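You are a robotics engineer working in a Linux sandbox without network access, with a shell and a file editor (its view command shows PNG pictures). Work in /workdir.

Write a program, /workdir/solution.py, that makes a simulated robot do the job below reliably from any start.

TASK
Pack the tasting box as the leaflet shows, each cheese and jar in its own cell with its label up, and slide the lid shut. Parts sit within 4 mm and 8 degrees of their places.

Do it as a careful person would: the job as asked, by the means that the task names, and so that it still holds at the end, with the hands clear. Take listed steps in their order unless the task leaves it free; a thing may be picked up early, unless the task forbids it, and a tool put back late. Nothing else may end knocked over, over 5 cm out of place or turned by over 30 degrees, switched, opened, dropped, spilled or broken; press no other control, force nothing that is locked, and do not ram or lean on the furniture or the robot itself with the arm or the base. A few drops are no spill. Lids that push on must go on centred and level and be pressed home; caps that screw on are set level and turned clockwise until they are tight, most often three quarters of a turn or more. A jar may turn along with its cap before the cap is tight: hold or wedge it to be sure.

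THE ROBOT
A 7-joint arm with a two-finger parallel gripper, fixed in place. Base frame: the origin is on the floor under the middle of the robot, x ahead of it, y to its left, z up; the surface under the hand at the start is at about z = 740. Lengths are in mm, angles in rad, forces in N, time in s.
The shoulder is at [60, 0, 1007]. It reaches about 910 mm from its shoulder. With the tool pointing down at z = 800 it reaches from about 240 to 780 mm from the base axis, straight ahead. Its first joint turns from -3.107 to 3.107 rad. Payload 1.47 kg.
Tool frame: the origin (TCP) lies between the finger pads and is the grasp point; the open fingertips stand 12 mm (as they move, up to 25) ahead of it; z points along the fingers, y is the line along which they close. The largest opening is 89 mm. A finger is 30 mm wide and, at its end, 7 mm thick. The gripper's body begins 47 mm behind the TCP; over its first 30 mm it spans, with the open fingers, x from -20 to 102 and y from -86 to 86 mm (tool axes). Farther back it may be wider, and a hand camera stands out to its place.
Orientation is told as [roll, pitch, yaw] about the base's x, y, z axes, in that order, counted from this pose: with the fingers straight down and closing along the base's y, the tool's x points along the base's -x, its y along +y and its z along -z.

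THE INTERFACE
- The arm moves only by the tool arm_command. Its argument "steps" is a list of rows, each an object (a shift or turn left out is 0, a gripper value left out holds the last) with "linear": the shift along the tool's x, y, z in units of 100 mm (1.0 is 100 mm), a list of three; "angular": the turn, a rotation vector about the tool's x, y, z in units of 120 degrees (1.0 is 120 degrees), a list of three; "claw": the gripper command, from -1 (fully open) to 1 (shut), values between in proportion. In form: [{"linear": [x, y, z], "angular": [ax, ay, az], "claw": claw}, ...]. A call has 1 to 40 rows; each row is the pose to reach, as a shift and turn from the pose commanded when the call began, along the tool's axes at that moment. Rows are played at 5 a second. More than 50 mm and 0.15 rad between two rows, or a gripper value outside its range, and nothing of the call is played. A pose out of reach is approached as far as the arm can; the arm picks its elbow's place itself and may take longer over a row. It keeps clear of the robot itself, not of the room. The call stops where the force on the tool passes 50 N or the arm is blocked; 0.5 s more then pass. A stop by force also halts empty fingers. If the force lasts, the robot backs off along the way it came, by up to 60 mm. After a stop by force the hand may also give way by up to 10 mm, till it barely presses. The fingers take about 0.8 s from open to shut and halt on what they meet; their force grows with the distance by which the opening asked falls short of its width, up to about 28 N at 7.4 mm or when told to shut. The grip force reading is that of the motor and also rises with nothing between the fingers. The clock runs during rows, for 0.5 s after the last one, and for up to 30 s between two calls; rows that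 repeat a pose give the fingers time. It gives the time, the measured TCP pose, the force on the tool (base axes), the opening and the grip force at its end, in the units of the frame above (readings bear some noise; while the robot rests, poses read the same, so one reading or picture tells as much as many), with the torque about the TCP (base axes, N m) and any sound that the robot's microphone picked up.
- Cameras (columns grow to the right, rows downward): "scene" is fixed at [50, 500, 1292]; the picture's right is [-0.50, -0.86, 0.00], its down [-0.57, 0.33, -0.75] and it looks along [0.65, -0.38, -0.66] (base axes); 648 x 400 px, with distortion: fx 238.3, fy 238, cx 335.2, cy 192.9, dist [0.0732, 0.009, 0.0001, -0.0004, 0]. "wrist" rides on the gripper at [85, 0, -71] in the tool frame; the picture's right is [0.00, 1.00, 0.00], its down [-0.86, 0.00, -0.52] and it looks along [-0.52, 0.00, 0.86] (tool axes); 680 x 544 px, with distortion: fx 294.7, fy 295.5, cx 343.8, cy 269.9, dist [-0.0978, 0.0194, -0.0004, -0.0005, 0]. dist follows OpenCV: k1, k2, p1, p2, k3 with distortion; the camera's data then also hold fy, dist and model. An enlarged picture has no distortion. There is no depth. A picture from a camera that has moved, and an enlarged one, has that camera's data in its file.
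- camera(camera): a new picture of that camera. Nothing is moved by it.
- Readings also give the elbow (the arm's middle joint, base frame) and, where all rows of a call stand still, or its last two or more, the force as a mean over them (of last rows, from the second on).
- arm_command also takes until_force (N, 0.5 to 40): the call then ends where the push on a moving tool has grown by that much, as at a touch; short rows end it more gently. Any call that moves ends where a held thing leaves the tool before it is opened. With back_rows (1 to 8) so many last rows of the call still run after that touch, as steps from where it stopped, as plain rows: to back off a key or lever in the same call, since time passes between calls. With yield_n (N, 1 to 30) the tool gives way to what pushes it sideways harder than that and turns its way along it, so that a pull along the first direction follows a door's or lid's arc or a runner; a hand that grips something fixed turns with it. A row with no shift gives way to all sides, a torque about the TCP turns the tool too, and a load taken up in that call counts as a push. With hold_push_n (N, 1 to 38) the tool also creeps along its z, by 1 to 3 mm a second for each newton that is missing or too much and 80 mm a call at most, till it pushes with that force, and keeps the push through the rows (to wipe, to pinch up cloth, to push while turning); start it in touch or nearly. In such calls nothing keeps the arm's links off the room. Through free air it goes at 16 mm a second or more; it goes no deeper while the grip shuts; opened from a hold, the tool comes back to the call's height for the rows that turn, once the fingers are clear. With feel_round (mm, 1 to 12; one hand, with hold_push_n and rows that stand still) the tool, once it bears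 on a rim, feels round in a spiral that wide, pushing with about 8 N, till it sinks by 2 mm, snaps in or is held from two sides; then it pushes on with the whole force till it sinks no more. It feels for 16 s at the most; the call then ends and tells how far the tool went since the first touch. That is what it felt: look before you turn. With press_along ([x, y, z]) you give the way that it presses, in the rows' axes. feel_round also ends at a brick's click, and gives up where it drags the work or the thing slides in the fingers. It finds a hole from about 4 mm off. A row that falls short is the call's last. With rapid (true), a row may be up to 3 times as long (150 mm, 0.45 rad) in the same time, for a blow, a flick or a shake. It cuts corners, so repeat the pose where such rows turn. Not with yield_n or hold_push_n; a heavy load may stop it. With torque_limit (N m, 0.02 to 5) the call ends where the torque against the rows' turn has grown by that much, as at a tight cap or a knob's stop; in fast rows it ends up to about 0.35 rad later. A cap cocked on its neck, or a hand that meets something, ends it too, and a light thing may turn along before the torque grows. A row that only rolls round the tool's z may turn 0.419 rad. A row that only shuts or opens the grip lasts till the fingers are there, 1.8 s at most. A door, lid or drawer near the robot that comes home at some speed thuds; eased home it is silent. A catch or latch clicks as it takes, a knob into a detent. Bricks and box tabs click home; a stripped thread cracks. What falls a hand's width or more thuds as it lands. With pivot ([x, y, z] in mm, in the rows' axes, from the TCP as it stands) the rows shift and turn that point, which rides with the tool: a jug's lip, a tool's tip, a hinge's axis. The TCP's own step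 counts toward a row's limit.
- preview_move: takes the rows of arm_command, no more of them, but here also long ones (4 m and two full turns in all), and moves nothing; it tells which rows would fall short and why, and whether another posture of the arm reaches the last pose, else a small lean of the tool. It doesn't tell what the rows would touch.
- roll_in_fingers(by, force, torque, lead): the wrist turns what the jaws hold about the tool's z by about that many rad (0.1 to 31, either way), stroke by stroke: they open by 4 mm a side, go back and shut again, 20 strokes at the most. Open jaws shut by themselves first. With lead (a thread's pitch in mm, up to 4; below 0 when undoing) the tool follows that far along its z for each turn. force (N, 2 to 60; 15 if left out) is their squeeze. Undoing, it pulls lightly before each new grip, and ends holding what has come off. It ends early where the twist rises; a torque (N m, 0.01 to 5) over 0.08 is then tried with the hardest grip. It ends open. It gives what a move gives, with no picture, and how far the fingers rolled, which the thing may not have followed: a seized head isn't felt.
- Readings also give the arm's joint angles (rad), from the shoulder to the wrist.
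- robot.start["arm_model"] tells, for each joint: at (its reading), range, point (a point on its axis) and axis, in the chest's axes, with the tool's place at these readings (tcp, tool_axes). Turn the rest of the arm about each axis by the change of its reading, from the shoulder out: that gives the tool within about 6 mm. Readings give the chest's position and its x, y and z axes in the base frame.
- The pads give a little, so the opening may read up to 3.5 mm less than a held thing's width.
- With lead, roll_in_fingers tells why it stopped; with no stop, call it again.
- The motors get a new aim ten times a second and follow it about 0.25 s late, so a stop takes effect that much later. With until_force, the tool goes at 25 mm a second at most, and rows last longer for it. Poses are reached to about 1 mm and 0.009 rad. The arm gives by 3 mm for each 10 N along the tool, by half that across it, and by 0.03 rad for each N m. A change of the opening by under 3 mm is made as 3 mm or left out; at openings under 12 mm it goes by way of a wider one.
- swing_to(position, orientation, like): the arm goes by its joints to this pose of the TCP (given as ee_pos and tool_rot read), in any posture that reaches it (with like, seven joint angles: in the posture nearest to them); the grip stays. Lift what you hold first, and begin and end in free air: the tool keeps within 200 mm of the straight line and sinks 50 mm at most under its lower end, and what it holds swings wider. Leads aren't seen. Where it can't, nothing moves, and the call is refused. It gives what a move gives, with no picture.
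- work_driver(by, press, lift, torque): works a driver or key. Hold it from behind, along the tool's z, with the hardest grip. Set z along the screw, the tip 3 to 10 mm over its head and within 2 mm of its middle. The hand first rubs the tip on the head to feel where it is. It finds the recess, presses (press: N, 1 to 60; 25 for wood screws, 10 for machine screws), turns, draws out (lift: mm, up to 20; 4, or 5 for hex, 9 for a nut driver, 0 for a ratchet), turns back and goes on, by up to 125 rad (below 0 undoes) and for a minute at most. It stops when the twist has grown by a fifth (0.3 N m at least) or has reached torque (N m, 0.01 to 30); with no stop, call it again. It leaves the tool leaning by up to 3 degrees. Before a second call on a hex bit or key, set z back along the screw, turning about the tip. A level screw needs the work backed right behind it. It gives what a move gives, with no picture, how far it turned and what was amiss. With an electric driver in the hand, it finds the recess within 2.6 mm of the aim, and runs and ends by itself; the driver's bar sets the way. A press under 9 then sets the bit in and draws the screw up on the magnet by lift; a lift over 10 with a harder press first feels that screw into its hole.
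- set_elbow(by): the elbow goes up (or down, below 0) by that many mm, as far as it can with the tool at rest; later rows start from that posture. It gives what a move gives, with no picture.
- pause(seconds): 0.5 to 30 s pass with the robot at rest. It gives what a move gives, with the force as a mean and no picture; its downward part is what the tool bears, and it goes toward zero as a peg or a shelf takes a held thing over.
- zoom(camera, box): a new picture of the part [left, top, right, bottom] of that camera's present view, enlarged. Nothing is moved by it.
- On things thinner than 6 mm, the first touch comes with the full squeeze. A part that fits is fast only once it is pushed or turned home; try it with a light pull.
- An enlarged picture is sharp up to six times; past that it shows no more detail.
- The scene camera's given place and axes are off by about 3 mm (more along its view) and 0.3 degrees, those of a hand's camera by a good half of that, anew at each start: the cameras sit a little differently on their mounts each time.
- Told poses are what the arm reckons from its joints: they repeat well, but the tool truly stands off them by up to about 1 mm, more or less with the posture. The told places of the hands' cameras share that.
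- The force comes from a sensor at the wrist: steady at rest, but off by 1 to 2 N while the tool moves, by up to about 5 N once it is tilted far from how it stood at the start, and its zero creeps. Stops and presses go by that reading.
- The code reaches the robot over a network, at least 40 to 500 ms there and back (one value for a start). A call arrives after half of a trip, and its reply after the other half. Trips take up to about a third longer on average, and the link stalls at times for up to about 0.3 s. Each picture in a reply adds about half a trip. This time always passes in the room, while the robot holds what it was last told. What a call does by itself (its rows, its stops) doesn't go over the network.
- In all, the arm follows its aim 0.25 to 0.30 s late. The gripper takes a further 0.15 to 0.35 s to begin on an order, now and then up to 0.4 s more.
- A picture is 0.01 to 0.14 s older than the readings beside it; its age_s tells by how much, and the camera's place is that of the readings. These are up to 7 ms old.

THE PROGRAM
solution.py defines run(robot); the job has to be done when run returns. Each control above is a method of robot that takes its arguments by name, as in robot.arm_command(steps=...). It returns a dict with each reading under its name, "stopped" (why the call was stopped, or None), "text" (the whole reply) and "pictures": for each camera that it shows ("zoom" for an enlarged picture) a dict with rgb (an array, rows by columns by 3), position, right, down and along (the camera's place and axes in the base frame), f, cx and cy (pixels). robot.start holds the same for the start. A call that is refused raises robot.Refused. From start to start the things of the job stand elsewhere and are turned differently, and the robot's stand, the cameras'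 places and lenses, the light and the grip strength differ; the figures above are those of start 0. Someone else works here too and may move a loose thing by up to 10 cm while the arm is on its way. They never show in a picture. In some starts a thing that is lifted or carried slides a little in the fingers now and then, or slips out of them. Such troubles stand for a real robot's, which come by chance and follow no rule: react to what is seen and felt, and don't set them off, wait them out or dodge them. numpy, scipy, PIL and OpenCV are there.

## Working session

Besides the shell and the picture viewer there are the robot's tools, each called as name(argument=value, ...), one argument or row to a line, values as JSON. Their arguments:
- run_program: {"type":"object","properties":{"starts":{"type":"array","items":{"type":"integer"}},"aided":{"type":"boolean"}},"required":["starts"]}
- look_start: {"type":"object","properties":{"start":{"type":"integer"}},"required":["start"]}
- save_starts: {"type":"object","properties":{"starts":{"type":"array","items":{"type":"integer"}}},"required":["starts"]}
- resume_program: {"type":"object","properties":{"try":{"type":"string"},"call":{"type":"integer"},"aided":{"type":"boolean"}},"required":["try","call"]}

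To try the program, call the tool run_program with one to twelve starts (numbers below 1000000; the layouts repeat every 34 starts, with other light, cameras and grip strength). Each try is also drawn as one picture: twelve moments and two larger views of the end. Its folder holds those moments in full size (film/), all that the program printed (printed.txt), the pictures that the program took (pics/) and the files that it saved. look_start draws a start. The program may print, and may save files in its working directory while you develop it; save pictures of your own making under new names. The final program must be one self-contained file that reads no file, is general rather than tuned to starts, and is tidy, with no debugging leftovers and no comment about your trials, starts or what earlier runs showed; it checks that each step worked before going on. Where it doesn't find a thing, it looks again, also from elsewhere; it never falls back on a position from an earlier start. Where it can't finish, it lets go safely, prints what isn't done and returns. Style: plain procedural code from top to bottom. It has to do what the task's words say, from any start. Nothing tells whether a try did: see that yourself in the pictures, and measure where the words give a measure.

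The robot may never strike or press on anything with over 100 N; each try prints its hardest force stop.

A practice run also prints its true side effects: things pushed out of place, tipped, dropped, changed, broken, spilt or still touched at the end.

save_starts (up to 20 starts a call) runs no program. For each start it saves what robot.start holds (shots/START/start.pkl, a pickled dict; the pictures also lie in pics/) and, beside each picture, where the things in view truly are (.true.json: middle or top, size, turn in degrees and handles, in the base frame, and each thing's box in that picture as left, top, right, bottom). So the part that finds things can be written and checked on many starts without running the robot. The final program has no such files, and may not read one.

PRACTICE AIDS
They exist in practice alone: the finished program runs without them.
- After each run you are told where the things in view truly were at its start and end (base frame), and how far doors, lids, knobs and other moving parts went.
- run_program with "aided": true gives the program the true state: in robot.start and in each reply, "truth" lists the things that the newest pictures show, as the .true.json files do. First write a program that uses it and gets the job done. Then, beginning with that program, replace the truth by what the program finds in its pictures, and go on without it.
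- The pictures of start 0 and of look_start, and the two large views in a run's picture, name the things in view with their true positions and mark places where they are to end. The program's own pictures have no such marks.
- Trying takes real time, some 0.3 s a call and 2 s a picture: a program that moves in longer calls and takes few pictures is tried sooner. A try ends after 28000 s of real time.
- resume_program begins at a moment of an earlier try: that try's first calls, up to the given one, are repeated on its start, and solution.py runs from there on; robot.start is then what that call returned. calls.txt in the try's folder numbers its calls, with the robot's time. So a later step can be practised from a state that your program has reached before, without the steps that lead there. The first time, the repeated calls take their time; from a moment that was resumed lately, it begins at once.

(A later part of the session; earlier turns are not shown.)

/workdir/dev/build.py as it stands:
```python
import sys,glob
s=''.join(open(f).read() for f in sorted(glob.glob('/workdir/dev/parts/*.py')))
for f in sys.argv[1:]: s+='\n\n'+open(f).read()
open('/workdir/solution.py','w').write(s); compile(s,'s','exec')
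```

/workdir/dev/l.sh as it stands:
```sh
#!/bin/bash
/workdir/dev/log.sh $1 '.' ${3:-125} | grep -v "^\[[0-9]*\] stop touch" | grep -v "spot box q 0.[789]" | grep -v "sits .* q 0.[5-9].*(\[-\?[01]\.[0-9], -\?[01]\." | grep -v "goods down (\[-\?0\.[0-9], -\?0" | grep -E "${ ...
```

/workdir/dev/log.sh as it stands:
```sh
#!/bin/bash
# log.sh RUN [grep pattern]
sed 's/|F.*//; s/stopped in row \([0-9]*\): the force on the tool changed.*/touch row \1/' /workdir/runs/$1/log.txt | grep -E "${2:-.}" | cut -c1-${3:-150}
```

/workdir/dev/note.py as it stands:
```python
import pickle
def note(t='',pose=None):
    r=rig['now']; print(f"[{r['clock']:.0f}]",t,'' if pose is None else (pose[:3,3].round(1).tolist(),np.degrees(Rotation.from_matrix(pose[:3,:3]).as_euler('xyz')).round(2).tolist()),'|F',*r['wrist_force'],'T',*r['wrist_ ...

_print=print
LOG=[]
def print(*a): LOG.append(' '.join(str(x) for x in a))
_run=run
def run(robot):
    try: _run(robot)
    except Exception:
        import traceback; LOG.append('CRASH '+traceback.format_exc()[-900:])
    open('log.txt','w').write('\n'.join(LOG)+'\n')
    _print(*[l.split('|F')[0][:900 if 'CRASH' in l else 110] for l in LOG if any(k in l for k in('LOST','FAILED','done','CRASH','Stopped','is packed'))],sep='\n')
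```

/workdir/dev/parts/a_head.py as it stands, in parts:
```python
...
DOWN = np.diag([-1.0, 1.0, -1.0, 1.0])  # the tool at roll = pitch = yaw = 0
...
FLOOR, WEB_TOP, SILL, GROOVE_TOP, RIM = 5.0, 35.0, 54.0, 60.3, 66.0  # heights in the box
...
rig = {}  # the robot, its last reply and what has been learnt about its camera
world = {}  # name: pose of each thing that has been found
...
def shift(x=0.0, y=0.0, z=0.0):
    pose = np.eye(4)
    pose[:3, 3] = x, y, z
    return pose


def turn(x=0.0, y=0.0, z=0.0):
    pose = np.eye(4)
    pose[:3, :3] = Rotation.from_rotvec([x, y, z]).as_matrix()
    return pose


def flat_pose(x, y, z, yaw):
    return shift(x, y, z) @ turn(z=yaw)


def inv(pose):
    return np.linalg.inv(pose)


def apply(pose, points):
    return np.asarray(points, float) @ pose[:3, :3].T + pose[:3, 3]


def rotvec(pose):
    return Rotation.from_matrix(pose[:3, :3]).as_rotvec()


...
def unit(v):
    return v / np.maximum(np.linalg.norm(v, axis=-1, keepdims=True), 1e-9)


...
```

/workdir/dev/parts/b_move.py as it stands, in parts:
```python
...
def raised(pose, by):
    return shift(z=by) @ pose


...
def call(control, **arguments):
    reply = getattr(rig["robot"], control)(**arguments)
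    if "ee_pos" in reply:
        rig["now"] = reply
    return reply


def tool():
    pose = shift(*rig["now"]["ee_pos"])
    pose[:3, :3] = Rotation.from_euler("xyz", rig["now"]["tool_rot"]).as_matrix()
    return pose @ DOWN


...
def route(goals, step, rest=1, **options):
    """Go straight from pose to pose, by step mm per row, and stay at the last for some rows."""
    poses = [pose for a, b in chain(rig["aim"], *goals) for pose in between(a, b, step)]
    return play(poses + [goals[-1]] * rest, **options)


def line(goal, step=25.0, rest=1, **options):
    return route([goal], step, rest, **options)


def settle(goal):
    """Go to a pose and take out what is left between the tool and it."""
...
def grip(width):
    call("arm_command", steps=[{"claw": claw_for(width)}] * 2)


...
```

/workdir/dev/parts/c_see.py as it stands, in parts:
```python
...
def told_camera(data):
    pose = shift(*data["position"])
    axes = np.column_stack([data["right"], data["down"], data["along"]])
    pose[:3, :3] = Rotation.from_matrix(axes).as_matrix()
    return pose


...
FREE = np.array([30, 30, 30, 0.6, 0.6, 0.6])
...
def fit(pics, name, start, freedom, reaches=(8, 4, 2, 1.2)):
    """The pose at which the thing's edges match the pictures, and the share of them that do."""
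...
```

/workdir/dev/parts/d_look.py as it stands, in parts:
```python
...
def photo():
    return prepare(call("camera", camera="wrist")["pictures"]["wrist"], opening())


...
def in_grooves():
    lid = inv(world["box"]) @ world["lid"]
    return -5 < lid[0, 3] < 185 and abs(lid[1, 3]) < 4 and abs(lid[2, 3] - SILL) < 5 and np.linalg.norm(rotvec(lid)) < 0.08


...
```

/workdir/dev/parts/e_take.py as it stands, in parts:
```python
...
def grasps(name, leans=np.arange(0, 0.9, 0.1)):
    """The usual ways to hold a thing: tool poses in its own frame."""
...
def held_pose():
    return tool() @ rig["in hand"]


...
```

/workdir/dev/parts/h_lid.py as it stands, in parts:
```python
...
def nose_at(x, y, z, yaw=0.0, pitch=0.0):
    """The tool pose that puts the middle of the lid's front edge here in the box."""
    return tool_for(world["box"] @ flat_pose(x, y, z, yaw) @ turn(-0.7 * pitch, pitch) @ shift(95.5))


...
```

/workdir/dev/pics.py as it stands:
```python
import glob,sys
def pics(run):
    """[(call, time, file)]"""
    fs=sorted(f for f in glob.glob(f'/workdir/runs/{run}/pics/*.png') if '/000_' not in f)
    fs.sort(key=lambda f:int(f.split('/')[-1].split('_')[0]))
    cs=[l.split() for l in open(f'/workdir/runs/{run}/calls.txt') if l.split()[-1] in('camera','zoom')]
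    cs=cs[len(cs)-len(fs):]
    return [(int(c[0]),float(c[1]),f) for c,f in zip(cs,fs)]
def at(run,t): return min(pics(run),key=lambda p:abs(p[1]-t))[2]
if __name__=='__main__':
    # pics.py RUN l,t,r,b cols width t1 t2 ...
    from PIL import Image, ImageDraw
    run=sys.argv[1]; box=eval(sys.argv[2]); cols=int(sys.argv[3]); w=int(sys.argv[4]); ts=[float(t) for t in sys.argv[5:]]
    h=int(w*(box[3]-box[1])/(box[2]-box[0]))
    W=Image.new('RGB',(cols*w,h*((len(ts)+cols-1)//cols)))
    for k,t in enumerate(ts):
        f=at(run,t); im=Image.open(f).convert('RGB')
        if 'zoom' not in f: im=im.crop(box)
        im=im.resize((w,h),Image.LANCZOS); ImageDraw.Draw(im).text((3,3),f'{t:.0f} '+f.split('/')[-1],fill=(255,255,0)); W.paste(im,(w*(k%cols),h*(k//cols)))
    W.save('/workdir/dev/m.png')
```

```bash
cd /workdir; dev/l.sh 035_start27 . 150 | awk -F'[][]' '$2>480' | head -90
```

```text
[488] spot young cheese q 0.50 moved 4.4 ([272.8, 426.2, 763.0], [0.18, 90.0, 56.34]) 
[509] set down ([1.7, 0.1, -2.9], [-0.11, -0.0, 0.32]) 
[539] nearby young cheese q 0.88 ([293.0, 362.7, 740.0], [0.0, 0.0, 0.0]) 
[555] take young cheese [422.28, 1.0, 791.07, 0.18, -0.0, -0.0]  
[564] take young cheese [422.72, 1.01, 791.07, -0.34, -0.0, -0.0]  
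[597] goods down ([-0.1, -1.0, 6.3], [0.0, -0.05, -157.65]) 
[609] take old cheese [341.41, 0.9, 791.07, 0.27, 0.0, 0.0]  
[654] take mustard jar [524.22, 0.9, 796.97, 0.07, -0.0, -0.0]  
[701] sits second divider q 0.40 ([-0.9, 0.0, 0.0], [-0.0, 0.0, -0.42]) 
[704] take lid [301.46, -0.42, 786.47, -1.19, -0.02, 0.08]  
[738] laid ([-0.4, -0.8, 0.1], [-0.12, 0.38, -0.06]) 
[742] take lid [348.86, 0.35, 837.15, 0.54, -0.0, -0.0]  
[772] nose ([99.4, -7.2, 75.6], [0.06, -0.12, 4.91]) 
[790] entry push 1.33 held down 0.059  
[806] spot box q 0.17 moved 9.3 ([444.5, 95.3, 739.7], [-0.03, 0.0, 104.41]) 
[892] lid q 0.00 ([3.5, 0.0, 54.0], [0.0, 0.0, -0.0]) 
[915] nearby lid q 0.75 ([450.1, 89.7, 792.6], [-0.18, 2.37, 100.57]) 
[920] lid q 0.00 ([146.4, 0.0, 54.0], [-0.0, 0.0, 0.0]) 
[941] nearby lid q 0.76 ([450.1, 89.7, 792.4], [-0.11, 2.39, 100.52]) 
[946] lid q 0.67 ([142.0, -1.0, 54.0], [-0.0, 0.0, 1.16]) 
[946] take lid [412.67, 0.43, 825.5, -0.22, -0.0, -0.0]  
[952] spot lid q 0.61 moved 6.4 ([450.3, 90.3, 794.0], [-0.0, 0.0, 100.56]) 
[955] spot lid q 0.57 moved 0.1 ([450.4, 90.2, 794.0], [-0.0, 0.0, 100.6]) 
[965] between lid q 0.47 ([-0.4, -0.2, -0.0], [0.0, 0.0, -0.11]) 
[981] spot box q 0.12 moved 12.6 ([484.4, -43.7, 740.0], [-0.0, 0.0, 96.91]) 
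[1028] found leaflet 0.44 ([618.0, -36.4, 740.0], [-27.0, -0.0, -88.68]) 
[1069] lid q 0.00 ([3.5, -0.0, 54.0], [0.0, 0.0, 0.0]) 
[1088] nearby lid q 0.77 ([477.9, -54.0, 793.2], [-0.24, 1.99, 100.45]) 
[1095] lid q 0.00 ([138.2, -0.0, 54.0], [0.0, 0.0, 0.0]) 
[1114] nearby lid q 0.75 ([477.9, -54.1, 793.3], [-0.3, 2.06, 100.43]) 
[1118] lid q 0.91 ([134.5, 1.7, 54.0], [-0.0, -0.0, -1.29]) 
[1118] take lid [404.41, 0.07, 825.51, 0.09, -0.0, 0.0]  
[1126] spot lid q 0.61 moved 5.5 ([478.2, -53.3, 794.0], [0.01, 0.0, 100.49]) 
[1129] spot lid q 0.56 moved 0.3 ([478.2, -53.5, 794.0], [0.01, 0.0, 100.43]) 
[1152] spot box q 0.21 moved 10.5 ([499.4, -181.2, 740.0], [0.01, -0.0, 104.08]) 
[1179] lid q 0.13 ([5.8, -5.2, 54.0], [0.0, 0.0, 5.35]) 
[1198] nearby lid q 0.70 ([503.5, -189.2, 796.0], [-0.87, 2.87, 100.26]) 
[1202] lid q 0.00 ([115.3, -0.0, 54.0], [-0.0, 0.0, -0.0]) 
[1222] nearby lid q 0.74 ([504.3, -189.1, 794.7], [-0.19, 1.92, 100.66]) 
[1226] lid q 0.00 ([115.1, 0.0, 54.0], [0.0, 0.0, 0.0]) 
[1245] nearby lid q 0.65 ([503.2, -189.2, 798.4], [-0.87, 4.59, 100.07]) 
[1245] take lid [438.84, -0.23, 822.8, 0.41, -0.07, -0.05]  
[1252] spot lid q 0.67 moved 5.6 ([503.9, -188.6, 792.9], [0.86, 1.52, 100.68]) 
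[1264] between lid q 0.71 ([-1.2, -0.4, 4.8], [1.98, 1.6, 0.68]) 
[1272] spot box q 0.13 moved 7.2 ([532.9, -299.0, 740.0], [0.01, 0.0, 106.5]) 
[1292] stop stopped in row 6: the held thing left the tool; the commanded pose is now the measured one  
[1304] LOST lid ([511.1, -215.6, 917.8], [0.4, 0.0, -80.37]) 
[1326] nearby lid q 0.67 ([523.7, -366.2, 800.1], [-0.13, 5.61, 89.75]) 
[1326] take lid [539.97, -0.54, 822.89, 0.53, -0.08, -0.05]  
[1334] spot lid q 0.51 moved 4.0 ([524.4, -365.9, 804.1], [-2.57, 6.52, 89.8]) 
[1337] spot lid q 0.47 moved 0.9 ([524.7, -366.0, 804.9], [-4.06, 6.2, 89.85]) 
[1342] between lid q 0.59 ([0.5, 1.3, -5.9], [6.08, -3.71, -0.05]) 
[1342] missed lid  
[1345] take lid [538.54, -0.54, 826.7, 0.54, -0.06, -0.12]  
[1350] spot lid q 0.47 moved 4.9 ([526.6, -367.1, 800.6], [12.47, 14.88, 92.33]) 
[1350] take lid [539.88, -0.53, 811.41, 0.57, -0.23, -0.13]  
[1352] spot lid q 0.64 moved 16.2 ([533.3, -362.7, 814.7], [0.74, 6.3, 89.87]) 
[1352] take lid [546.54, -0.52, 836.42, 0.52, -0.1, -0.04]  
[1355] spot lid q 0.54 moved 8.7 ([536.6, -364.1, 822.7], [-1.32, 7.18, 90.11]) 
[1358] spot lid q 0.53 moved 3.1 ([536.8, -365.1, 819.8], [-0.84, 8.95, 90.25]) 
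[1368] between lid q 0.55 ([-0.5, -3.1, -4.9], [8.32, 1.96, 0.78]) 
[1368] missed lid  
[1371] take lid [549.09, -0.52, 837.25, 0.53, -0.13, -0.09]  
[1376] spot lid q 0.62 moved 3.4 ([535.4, -363.4, 822.3], [-1.88, 6.86, 89.99]) 
[1379] spot lid q 0.46 moved 1.1 ([535.9, -363.1, 821.4], [-5.42, 5.44, 90.36]) 
[1388] between lid q 0.33 ([-2.4, 0.4, -4.6], [-0.27, -0.83, 2.79]) 
[1388] missed lid  
[1391] take lid [545.64, -0.52, 844.31, 0.53, -0.03, -0.13]  
[1396] spot lid q 0.59 moved 6.1 ([530.2, -365.1, 820.7], [-6.16, 8.56, 89.69]) 
[1399] spot lid q 0.56 moved 3.3 ([530.3, -365.2, 817.4], [-6.39, 8.24, 89.74]) 
[1404] between lid q 0.36 ([0.6, 0.1, -8.4], [3.95, -4.28, 1.93]) 
[1404] missed lid  
[1407] take lid [541.71, -0.53, 835.81, 0.53, -0.07, -0.17]  
[1411] spot lid q 0.39 moved 6.7 ([526.6, -366.1, 811.9], [-4.06, 12.33, 91.5]) 
[1435] nearby lid q 0.62 ([522.9, -366.1, 800.5], [-0.9, 5.68, 89.21]) 
[1435] take lid [539.54, -0.54, 823.12, 0.52, -0.08, -0.06]  
[1446] spot lid q 0.50 moved 3.9 ([524.5, -366.1, 804.0], [-1.97, 6.82, 89.81]) 
[1450] spot lid q 0.35 moved 5.8 ([526.7, -367.3, 798.8], [7.26, 12.88, 93.0]) 
[1473] nearby lid q 0.62 ([523.4, -366.1, 799.6], [-0.53, 5.0, 89.4]) 
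[1473] take lid [540.02, -0.54, 823.32, 0.53, -0.07, -0.05]  
[1484] spot lid q 0.63 moved 6.6 ([523.4, -365.6, 793.0], [0.84, 1.51, 89.87]) 
[1504] spot box q 0.00 moved 0.0 ([524.1, -475.9, 740.0], [0.0, 0.0, 89.44]) 
[1509] stop stopped in row 15: the held thing left the tool; the commanded pose is now the measured one  
[1528] LOST lid ([503.9, -361.8, 907.0], [8.91, -8.1, -93.83]) 
[1552] nearby lid q 0.56 ([567.5, -477.8, 805.7], [-0.41, 8.05, 148.3]) 
```

View /workdir/runs/035_start27/film.png

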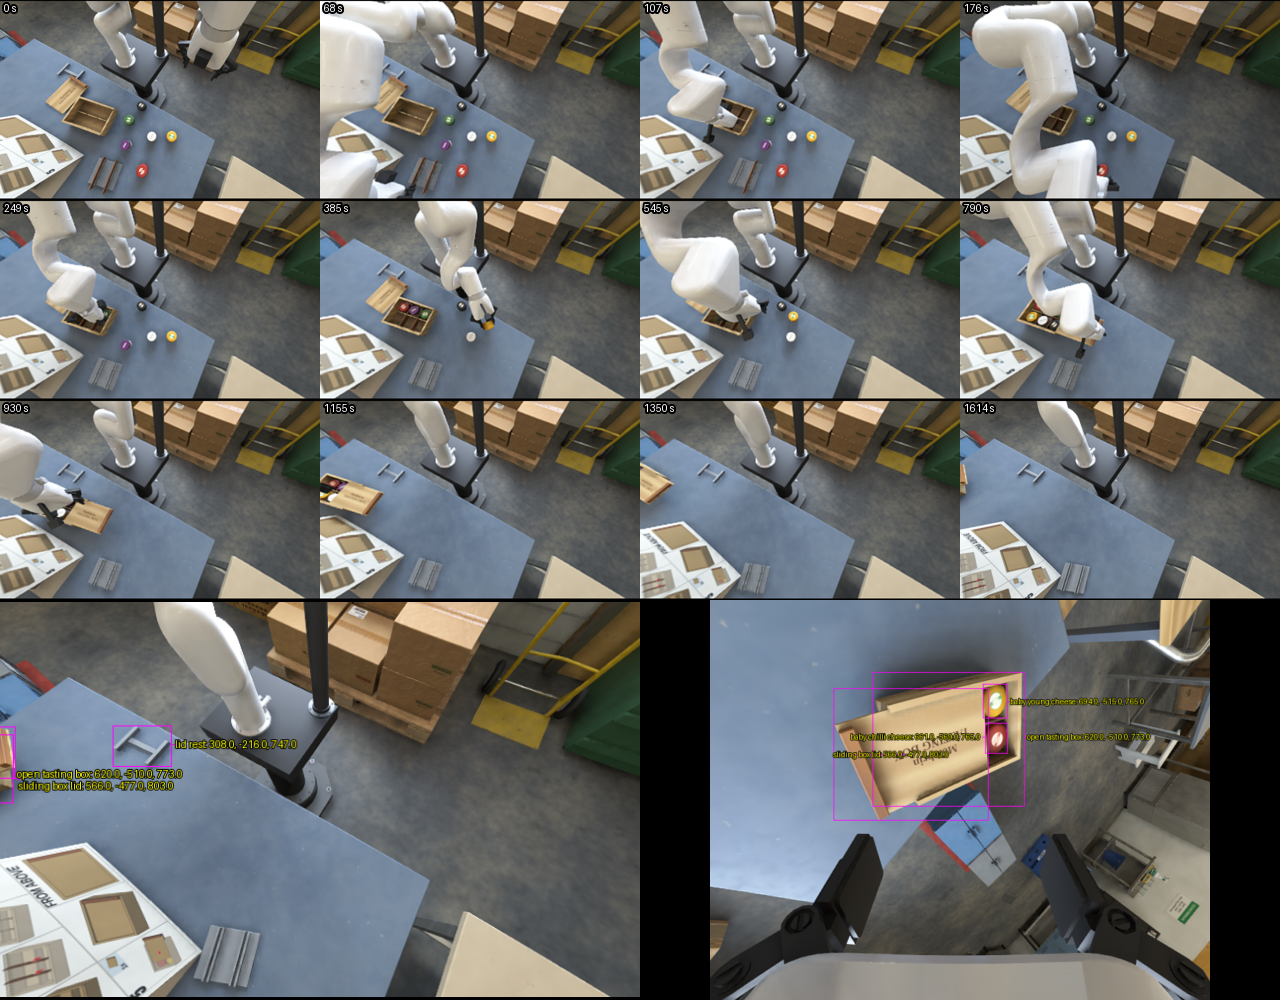

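```bash
cd /workdir && grep -H -E "entry push|\] nose" runs/03[25]_*/log.txt | sed 's/runs.//; s/.log.txt//' | cut -c1-150; awk '$2>735 && $2<810' runs/035_start27/calls.txt | tr '\n' ';'
```

```text
032_start1:[631] nose ([100.0, -6.7, 75.0], [0.23, -0.11, 4.97]) |F 0.9 1.3 -0.3 T -0.19 0.17 0.0 w 15.8 28.1  
032_start1:[648] entry push 0.00 held down 0.172  |F 0.8 1.3 -1.8 T -0.18 0.35 -0.01 w 15.8 28.0  
032_start11:[575] nose ([100.3, -7.1, 74.4], [0.0, -0.46, 5.09]) |F -0.2 0.4 -0.9 T -0.02 -0.01 0.01 w 16.1 27.9  
032_start11:[591] entry push 0.05 held down 0.092  |F -0.2 0.7 -1.4 T 0.09 0.0 0.06 w 16.1 28.2  
032_start12:[1270] nose ([99.8, -5.6, 75.0], [0.19, -0.29, 4.84]) |F 0.9 0.3 -0.1 T 0.0 0.18 -0.03 w 16.0 20.8  
032_start12:[1288] entry push 0.12 held down 0.043  |F 1.0 0.4 -0.4 T 0.06 0.2 -0.03 w 16.0 20.9  
032_start15:[556] nose ([99.6, -6.8, 74.7], [0.18, -0.52, 4.82]) |F 0.7 -0.2 -0.6 T 0.04 0.03 0.01 w 16.1 28.1  
032_start15:[572] entry push 0.08 held down 0.179  |F 0.5 -0.2 -1.7 T 0.02 -0.17 -0.02 w 16.1 28.2  
032_start17:[548] nose ([99.4, -7.7, 74.5], [0.4, -0.4, 5.24]) |F -0.2 0.3 -0.4 T -0.02 0.01 0.0 w 16.1 28.3  
032_start17:[564] entry push 0.05 held down 0.204  |F 0.1 0.4 -1.8 T 0.02 0.25 0.01 w 16.1 28.0  
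032_start20:[635] nose ([99.4, -8.1, 75.3], [0.28, -0.29, 5.24]) |F -0.3 0.2 -0.4 T -0.08 -0.06 0.01 w 16.0 27.4  
032_start20:[651] entry push 0.67 held down 0.135  |F -0.4 0.0 -2.0 T -0.19 -0.17 0.01 w 16.0 27.8  
032_start22:[493] nose ([99.2, -5.9, 74.7], [0.06, -0.53, 4.76]) |F -0.1 0.0 -0.7 T 0.01 0.03 -0.01 w 15.9 25.2  
032_start22:[510] entry push -0.08 held down 0.180  |F -0.6 0.4 -1.8 T 0.01 0.21 0.0 w 15.9 24.6  
032_start23:[521] nose ([100.0, -7.4, 74.7], [0.11, -0.51, 5.08]) |F 0.0 0.5 -0.6 T -0.12 -0.02 -0.02 w 16.0 28.0  
032_start23:[538] entry push -0.04 held down 0.166  |F -0.2 0.8 -1.5 T -0.28 -0.02 -0.01 w 16.0 27.9  
035_start1:[541] nose ([99.2, -8.2, 73.7], [0.0, -0.51, 5.09]) |F 0.4 1.0 -0.4 T -0.14 0.1 -0.01 w 15.8 27.8  
035_start1:[559] entry push 0.19 held down 0.159  |F 0.2 0.9 -1.4 T -0.07 0.24 -0.01 w 15.8 27.6  
035_start10:[621] nose ([99.1, -7.4, 75.6], [0.4, -0.23, 4.94]) |F -0.2 0.1 -0.7 T -0.08 -0.03 -0.01 w 16.0 27.9  
035_start10:[640] entry push 0.02 held down 0.098  |F -0.4 0.1 -1.5 T -0.17 0.02 0.0 w 16.0 27.7  
035_start19:[646] nose ([99.3, -7.1, 76.5], [0.23, -0.01, 4.98]) |F 0.2 0.0 -0.7 T -0.06 0.03 -0.01 w 16.0 27.7  
035_start19:[663] entry push -0.20 held down 0.130  |F -1.1 -0.2 -1.1 T -0.14 0.0 0.17 w 16.0 27.3  
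035_start21:[607] nose ([100.1, -8.0, 75.5], [0.29, -0.07, 5.21]) |F -0.3 0.2 -0.2 T -0.05 0.01 0.0 w 16.1 27.7  
035_start21:[623] entry push -0.10 held down 0.156  |F -0.1 0.2 -1.4 T -0.04 0.18 0.03 w 16.1 27.7  
035_start24:[570] nose ([99.3, -7.0, 74.6], [0.06, -0.51, 5.02]) |F -0.9 -0.5 -0.1 T 0.02 -0.15 0.0 w 15.9 28.3  
035_start24:[586] entry push -0.01 held down 0.148  |F -1.2 -0.6 -1.2 T -0.15 -0.06 0.07 w 15.9 27.8  
035_start25:[616] nose ([99.2, -6.5, 75.6], [0.41, -0.28, 4.86]) |F -0.1 0.6 -0.7 T -0.04 0.02 -0.02 w 16.0 28.1  
035_start25:[632] entry push -0.21 held down 0.128  |F -0.4 0.3 -1.5 T 0.1 -0.05 -0.04 w 16.0 27.8  
035_start26:[724] nose ([99.6, -7.5, 74.4], [0.06, -0.57, 5.12]) |F -0.5 -0.4 -0.4 T 0.1 -0.04 0.02 w 15.8 27.8  
035_start26:[740] entry push -0.10 held down 0.189  |F -0.5 -0.6 -1.8 T 0.29 0.0 0.01 w 15.8 28.0  
035_start27:[772] nose ([99.4, -7.2, 75.6], [0.06, -0.12, 4.91]) |F -0.2 -0.2 -0.5 T 0.07 -0.04 0.01 w 16.0 27.8  
035_start27:[790] entry push 1.33 held down 0.059  |F -0.2 -0.3 -0.8 T 0.12 -0.04 -0.01 w 16.0 28.2  
035_start4:[624] nose ([99.0, -7.4, 75.3], [0.4, -0.29, 5.21]) |F -0.4 -1.1 -0.8 T 0.11 -0.03 0.01 w 16.0 27.6  
035_start4:[641] entry push 0.43 held down 0.190  |F -0.4 -1.2 -2.2 T -0.04 0.12 0.03 w 16.0 28.6  
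035_start6:[472] nose ([99.9, -5.8, 75.2], [0.11, -0.4, 4.75]) |F -0.3 0.2 -0.7 T -0.05 0.0 0.01 w 16.0 27.0  
035_start6:[488] entry push -0.12 held down 0.298  |F 0.0 0.4 -2.3 T 0.01 0.28 0.02 w 16.0 26.7  
321 735.4 s arm_command;322 737.9 s arm_command;323 739.7 s arm_command;324 742.4 s arm_command;325 742.9 s zoom;326 745.4 s arm_command;327 750.2 s arm_command;328 752.9 s arm_command;329 753.4 s zoom;330 755.9 s arm_command;331 757.6 s swing_to;332 758.0 s zoom;333 760.5 s arm_command;334 762.9 s arm_command;335 763.4 s camera;336 765.5 s arm_command;337 770.2 s arm_command;338 771.7 s arm_command;339 773.6 s pause;340 775.6 s arm_command;341 777.9 s arm_command;342 782.5 s arm_command;343 784.7 s arm_command;344 786.6 s pause;345 788.4 s arm_command;346 790.3 s pause;347 791.9 s arm_command;348 796.8 s arm_command;349 799.6 s arm_command;350 801.4 s arm_command;351 804.1 s arm_command;352 806.4 s arm_command;353 806.8 s zoom;354 809.5 s arm_command;
```

```bash
cd /workdir && python3 dev/pics.py 035_start27 100,60,580,480 3 450 700 745 756 806 920 1226
```

```text
(no output)
```

View /workdir/dev/m.png

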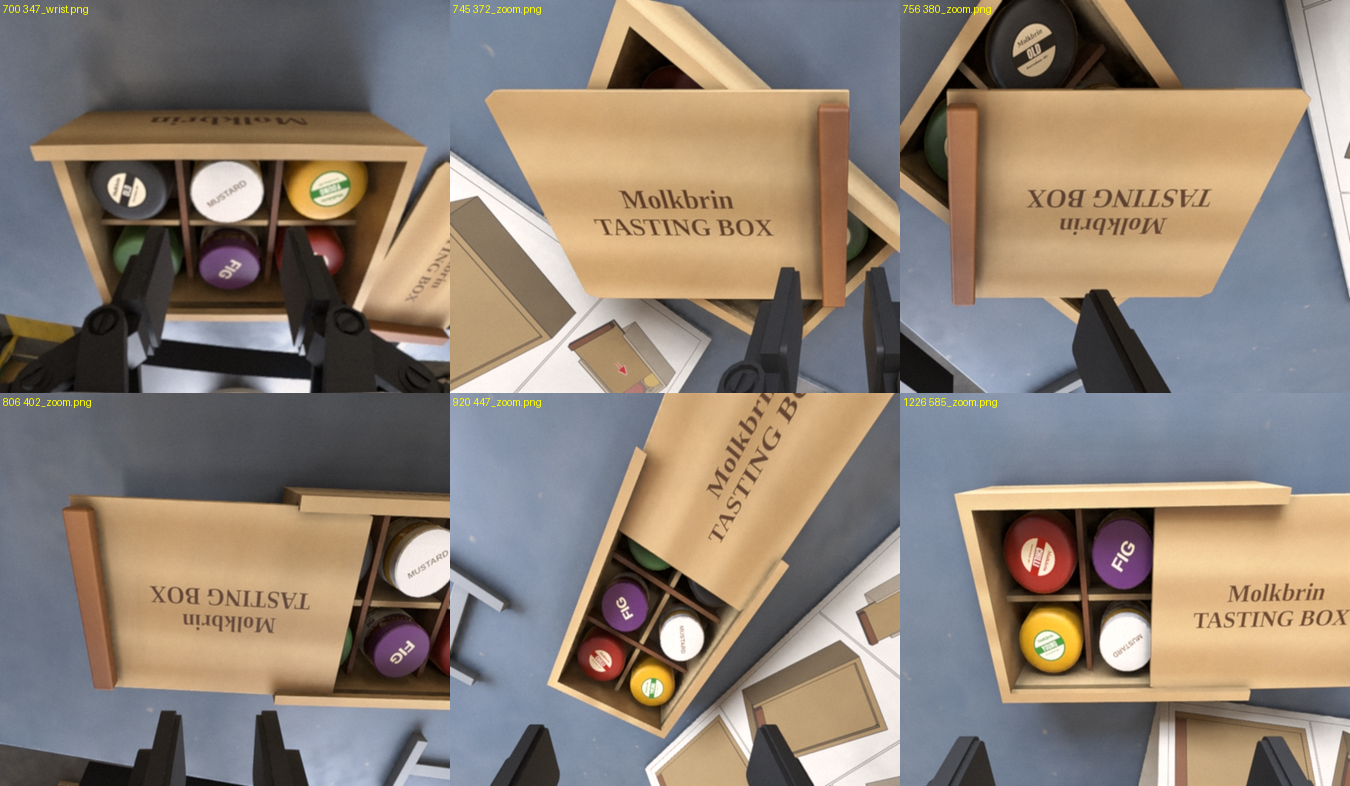

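```bash
cd /workdir && cat > dev/x14.py <<'E'
def tru():
    r=call('camera',camera='wrist'); tr=r.get('truth') or []
    tr=tr['things'] if isinstance(tr,dict) else tr
    return [(t['centre'],t['yaw'],t['tilt']) for t in tr if 'tasting box' in t['name'] or 'box lid' in t['name']]
def run(robot):
    rig.update(robot=robot,now=robot.start,held=None); rig['aim']=tool()
    B=flat_pose(449,89,740,np.radians(101))
    s=np.sign(tool()[:3,1]@B[:3,0]); ax=tool()[:3,1]*s; ax[2]=0; ax=unit(ax); ay=np.cross((0,0,1),ax)
    def rep(t):
        r=call('pause',seconds=0.6); f=np.array(r['wrist_force']); m=np.array(r['wrist_torque'])
        _print(t,'F',np.round([f@ax,f@ay,f[2]],1),'M',np.round([m@ax,m@ay,m[2]],2),(inv(B)@tool())[:3,3].round(1),np.degrees(rotvec(inv(B)@tool()@inv(DOWN)@turn(z=-s*-np.pi/2))).round(1),tru())
    rep('start')
    line(raised(rig['aim'],-5.5),2); rep('low')
    for k in range(6):
        line(shift(*-ax*8)@rig['aim'],3); rep(f'in{k}')
    for dz in (2,2,-6,-2,4):
        line(raised(rig['aim'],dz),2); rep(f'dz{dz}')
        line(shift(*-ax*6)@rig['aim'],3); rep(' push')
E
python3 dev/build.py dev/note.py dev/x14.py
```

```text
(no output)
```

resume_program(
  try="035_start27",
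  call=346,
  aided=true,
)

```text
start 27: the program ran to its end; ended at 859 s after 53 calls; force stops 0; side effects: tb lid is still touched; picture: runs/036_start27/film.png
truly, at the start (base frame, mm): open tasting box middle [449.0, 89.0, 773.0], turned 101.0 degrees; cross divider middle [612.0, 341.0, 761.0], turned -76.0 degrees; cross divider middle [627.0, 283.0, 761.0], turned -76.0 degrees; baby chilli cheese middle [526.0, 453.0, 760.0], turned -16.0 degrees; mini fig jam jar middle [478.0, 323.0, 762.0], turned -172.0 degrees; baby nettle cheese middle [372.0, 264.0, 760.0], turned -71.0 degrees; baby young cheese middle [332.0, 497.0, 760.0], turned -82.0 degrees; mini mustard jar middle [382.0, 412.0, 762.0], turned 3.0 degrees; baby old cheese middle [274.0, 275.0, 760.0], turned -2.0 degrees; sliding box lid middle [420.0, -128.0, 757.0], turned 177.0 degrees
truly, at the end (base frame, mm): open tasting box middle [460.0, 44.0, 773.0], turned 101.0 degrees; cross divider middle [466.0, 13.0, 760.0], turned -79.0 degrees; baby chilli cheese middle [441.0, -23.0, 765.0], turned -12.0 degrees; mini fig jam jar middle [429.0, 38.0, 767.0], turned 158.0 degrees; baby young cheese middle [504.0, -11.0, 765.0], turned 123.0 degrees; mini mustard jar middle [491.0, 51.0, 767.0], turned -43.0 degrees; sliding box lid middle [433.0, 181.0, 802.0], turned 101.0 degrees; divider block middle [620.0, 312.0, 748.0], turned -76.0 degrees; leaflet middle [713.0, -35.0, 873.0], turned -89.0 degrees
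.5] [([455.0, 65.0, 773.0], 101.0, 0), ([419.0, 257.0, 800.0], 101.0, 2)]
in0 F [-0.4  0.4 -0.5] M [-0.11  0.   -0.01] [250.3  -3.3  86. ] [ 0.3  0.3 -0.5] [([455.0, 65.0, 773.0], 101.0, 0), ([420.0, 249.0, 801.0], 101.0, 2)]
in1 F [-0.3  0.2 -0.5] M [-0.09  0.01  0.03] [241.8  -2.7  85.6] [ 0.3  0.2 -0.5] [([455.0, 65.0, 773.0], 101.0, 0), ([422.0, 241.0, 801.0], 101.0, 2)]
in2 F [-0.4  0.4 -0.4] M [-0.11 -0.04  0.02] [233.8  -2.9  85.6] [ 0.3  0.2 -0.5] [([455.0, 65.0, 773.0], 101.0, 0), ([423.0, 233.0, 801.0], 101.0, 2)]
in3 F [-0.2  0.1 -0.4] M [-0.22 -0.05  0.  ] [225.9  -2.8  85.6] [ 0.2  0.2 -0.5] [([455.0, 65.0, 773.0], 101.0, 0), ([425.0, 225.0, 801.0], 101.0, 3)]
in4 F [-0.6  0.1  0.6] M [0.11 0.09 0.07] [218.4  -2.6  85.9] [ 0.3  0.3 -0.5] [([455.0, 65.0, 773.0], 101.0, 0), ([426.0, 218.0, 801.0], 101.0, 2)]
in5 F [1.5 0.1 1.6] M [-0.28 -0.09 -0.06] [210.4  -2.5  86.7] [ 0.3  0.2 -0.5] [([456.0, 61.0, 773.0], 101.0, 0), ([427.0, 210.0, 801.0], 101.0, 2)]
dz2 F [-0.2  0.4 -1.3] M [-0.08 -0.13 -0.01] [209.9  -2.4  87.5] [ 0.3 -0.  -0.5] [([456.0, 60.0, 773.0], 101.0, 0), ([427.0, 210.0, 802.0], 101.0, 2)]
 push F [-0.3  0.6 -0.8] M [-0.1  -0.08  0.  ] [204.6  -2.4  88. ] [ 0.3  0.1 -0.5] [([456.0, 60.0, 773.0], 101.0, 0), ([428.0, 204.0, 802.0], 101.0, 2)]
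dz2 F [-0.2  0.4 -1.2] M [-0.07 -0.11 -0.01] [204.6  -2.5  89.8] [ 0.3 -0.  -0.5] [([456.0, 60.0, 773.0], 101.0, 0), ([428.0, 204.0, 803.0], 101.0, 1)]
 push F [-0.4  0.5 -0.9] M [-0.13 -0.12  0.03] [198.6  -2.2  89.9] [ 0.3  0.1 -0.5] [([456.0, 60.0, 773.0], 101.0, 0), ([429.0, 198.0, 803.0], 101.0, 1)]
dz-6 F [-1.   2.   6.3] M [ 0.02  0.1  -0.11] [198.9  -3.3  87.9] [ 0.3  0.4 -0.8] [([456.0, 61.0, 773.0], 100.0, 0), ([430.0, 199.0, 802.0], 100.0, 2)]
 push F [2.  1.1 6.3] M [ 0.15 -0.12 -0.03] [193.8  -3.5  88.4] [ 0.1 -0.  -0.6] [([457.0, 56.0, 773.0], 100.0, 0), ([431.0, 194.0, 802.0], 100.0, 2)]
dz-2 F [1.6 1.2 7.8] M [-0.02  0.03 -0.09] [194.   -3.7  87.4] [ 0.1  0.2 -0.7] [([457.0, 56.0, 774.0], 100.0, 0), ([431.0, 194.0, 802.0], 100.0, 2)]
 push F [4.2 1.1 8.4] M [ 0.03 -0.08 -0.07] [189.7  -4.2  87.9] [-0.  -0.1 -0.5] [([459.0, 52.0, 773.0], 101.0, 0), ([433.0, 190.0, 802.0], 100.0, 2)]
dz4 F [2.3 0.5 4. ] M [ 0.1  -0.02  0.13] [187.   -3.2  88.3] [ 0.1  0.1 -0.4] [([459.0, 50.0, 773.0], 101.0, 0), ([433.0, 187.0, 802.0], 101.0, 2)]
 push F [ 2.2 -0.   2.5] M [-0.35 -0.1  -0.04] [181.4  -3.   88.2] [ 0.2  0.1 -0.4] [([460.0, 44.0, 773.0], 101.0, 0), ([433.0, 182.0, 802.0], 101.0, 2)]
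```

```bash
cd /workdir
cat > dev/x14.py <<'E'
def tru():
    r=call('camera',camera='wrist'); tr=r.get('truth') or []
    tr=tr['things'] if isinstance(tr,dict) else tr
    return [(t['centre'],t['yaw'],t['tilt']) for t in tr if 'tasting box' in t['name'] or 'box lid' in t['name']]
def run(robot):
    rig.update(robot=robot,now=robot.start,lens=robot.start["pictures"]["wrist"], held=None, packed=[], lost=set(), blocked=[])
    rig.update({"aim": tool(), "mount": inv(tool()) @ told_camera(rig["lens"]), "mount error": shift(0,0,1.5)})
    B=world['box']=flat_pose(449,89,740,np.radians(101))
    s=np.sign(tool()[:3,1]@B[:3,0])
    hold=[h for h in grasps('lid',[0]) if h[0,1]*s>0][0]
    grip(0); rig.update({'held':'lid','in hand':inv(hold),'aim':tool()})
    def see(t):
        pic=photo()
        for nm in 'handle','lid':
            p,q=fit([pic],nm,held_pose(),FREE); o=inv(held_pose())@p
            _print(t,nm,round(q,2),'handle',(apply(o,(87.5,0,10))-(87.5,0,10)).round(1),np.degrees(rotvec(o)).round(1),end='; ')
        _print(tru()[-1:])
    see('gripped')
    route([raised(rig["aim"], 9), nose_at(99.5, -7, RIM + 9, .087, -.006)], 16, 2); see('hover')
    settle(rig['aim']); see('settled')
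    call('pause',seconds=3); see('later')
E
python3 dev/build.py dev/note.py dev/x14.py
```

```text
(no output)
```

resume_program(
  try="035_start27",
  call=335,
  aided=true,
)

```text
start 27: the program ran to its end; ended at 784 s after 14 calls; force stops 0; side effects: tb lid is still touched; picture: runs/037_start27/film.png
truly, at the start (base frame, mm): open tasting box middle [449.0, 89.0, 773.0], turned 101.0 degrees; cross divider middle [612.0, 341.0, 761.0], turned -76.0 degrees; cross divider middle [627.0, 283.0, 761.0], turned -76.0 degrees; baby chilli cheese middle [526.0, 453.0, 760.0], turned -16.0 degrees; mini fig jam jar middle [478.0, 323.0, 762.0], turned -172.0 degrees; baby nettle cheese middle [372.0, 264.0, 760.0], turned -71.0 degrees; baby young cheese middle [332.0, 497.0, 760.0], turned -82.0 degrees; mini mustard jar middle [382.0, 412.0, 762.0], turned 3.0 degrees; baby old cheese middle [274.0, 275.0, 760.0], turned -2.0 degrees; sliding box lid middle [420.0, -128.0, 757.0], turned 177.0 degrees
truly, at the end (base frame, mm): open tasting box middle [451.0, 89.0, 773.0], turned 101.0 degrees; cross divider middle [457.0, 58.0, 760.0], turned -79.0 degrees; cross divider middle [445.0, 119.0, 760.0], turned -79.0 degrees; baby chilli cheese middle [432.0, 22.0, 765.0], turned -12.0 degrees; mini fig jam jar middle [420.0, 82.0, 767.0], turned 158.0 degrees; baby nettle cheese middle [408.0, 144.0, 765.0], turned -147.0 degrees; baby young cheese middle [496.0, 34.0, 765.0], turned 123.0 degrees; mini mustard jar middle [483.0, 96.0, 767.0], turned -43.0 degrees; baby old cheese middle [471.0, 157.0, 765.0], turned -12.0 degrees; sliding box lid middle [410.0, 281.0, 818.0], turned 106.0 degrees; divider block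 middle [620.0, 312.0, 748.0], turned -76.0 degrees
gripped handle 0.96 handle [ 1.8 -0.3 -2.8] [-5.1 -1.1 -1.1]; gripped lid 0.78 handle [ 0.9 -0.1  1. ] [-0.5 -0.1 -0.1]; [([456.0, 65.0, 816.0], 141.0, 0)]
hover handle 0.93 handle [ 1.  -0.6 -9. ] [-2.7  0.5  0. ]; hover lid 0.69 handle [ 1.1  0.7 -7.5] [-0.9 -0.5  0. ]; [([410.0, 280.0, 819.0], 106.0, 1)]
settled handle 0.96 handle [ 0.1 -0.7 -3.5] [2.9 0.6 0.6]; settled lid 0.77 handle [ 0.9  0.7 -8. ] [-1.1 -0.3 -0.2]; [([410.0, 281.0, 818.0], 106.0, 1)]
later handle 1.0 handle [ 0.6 -0.4 -9.1] [-3.2  0.9 -0. ]; later lid 0.73 handle [ 0.7  1.1 -8.3] [-1.3 -0.   0.1]; [([410.0, 281.0, 818.0], 106.0, 1)]
```

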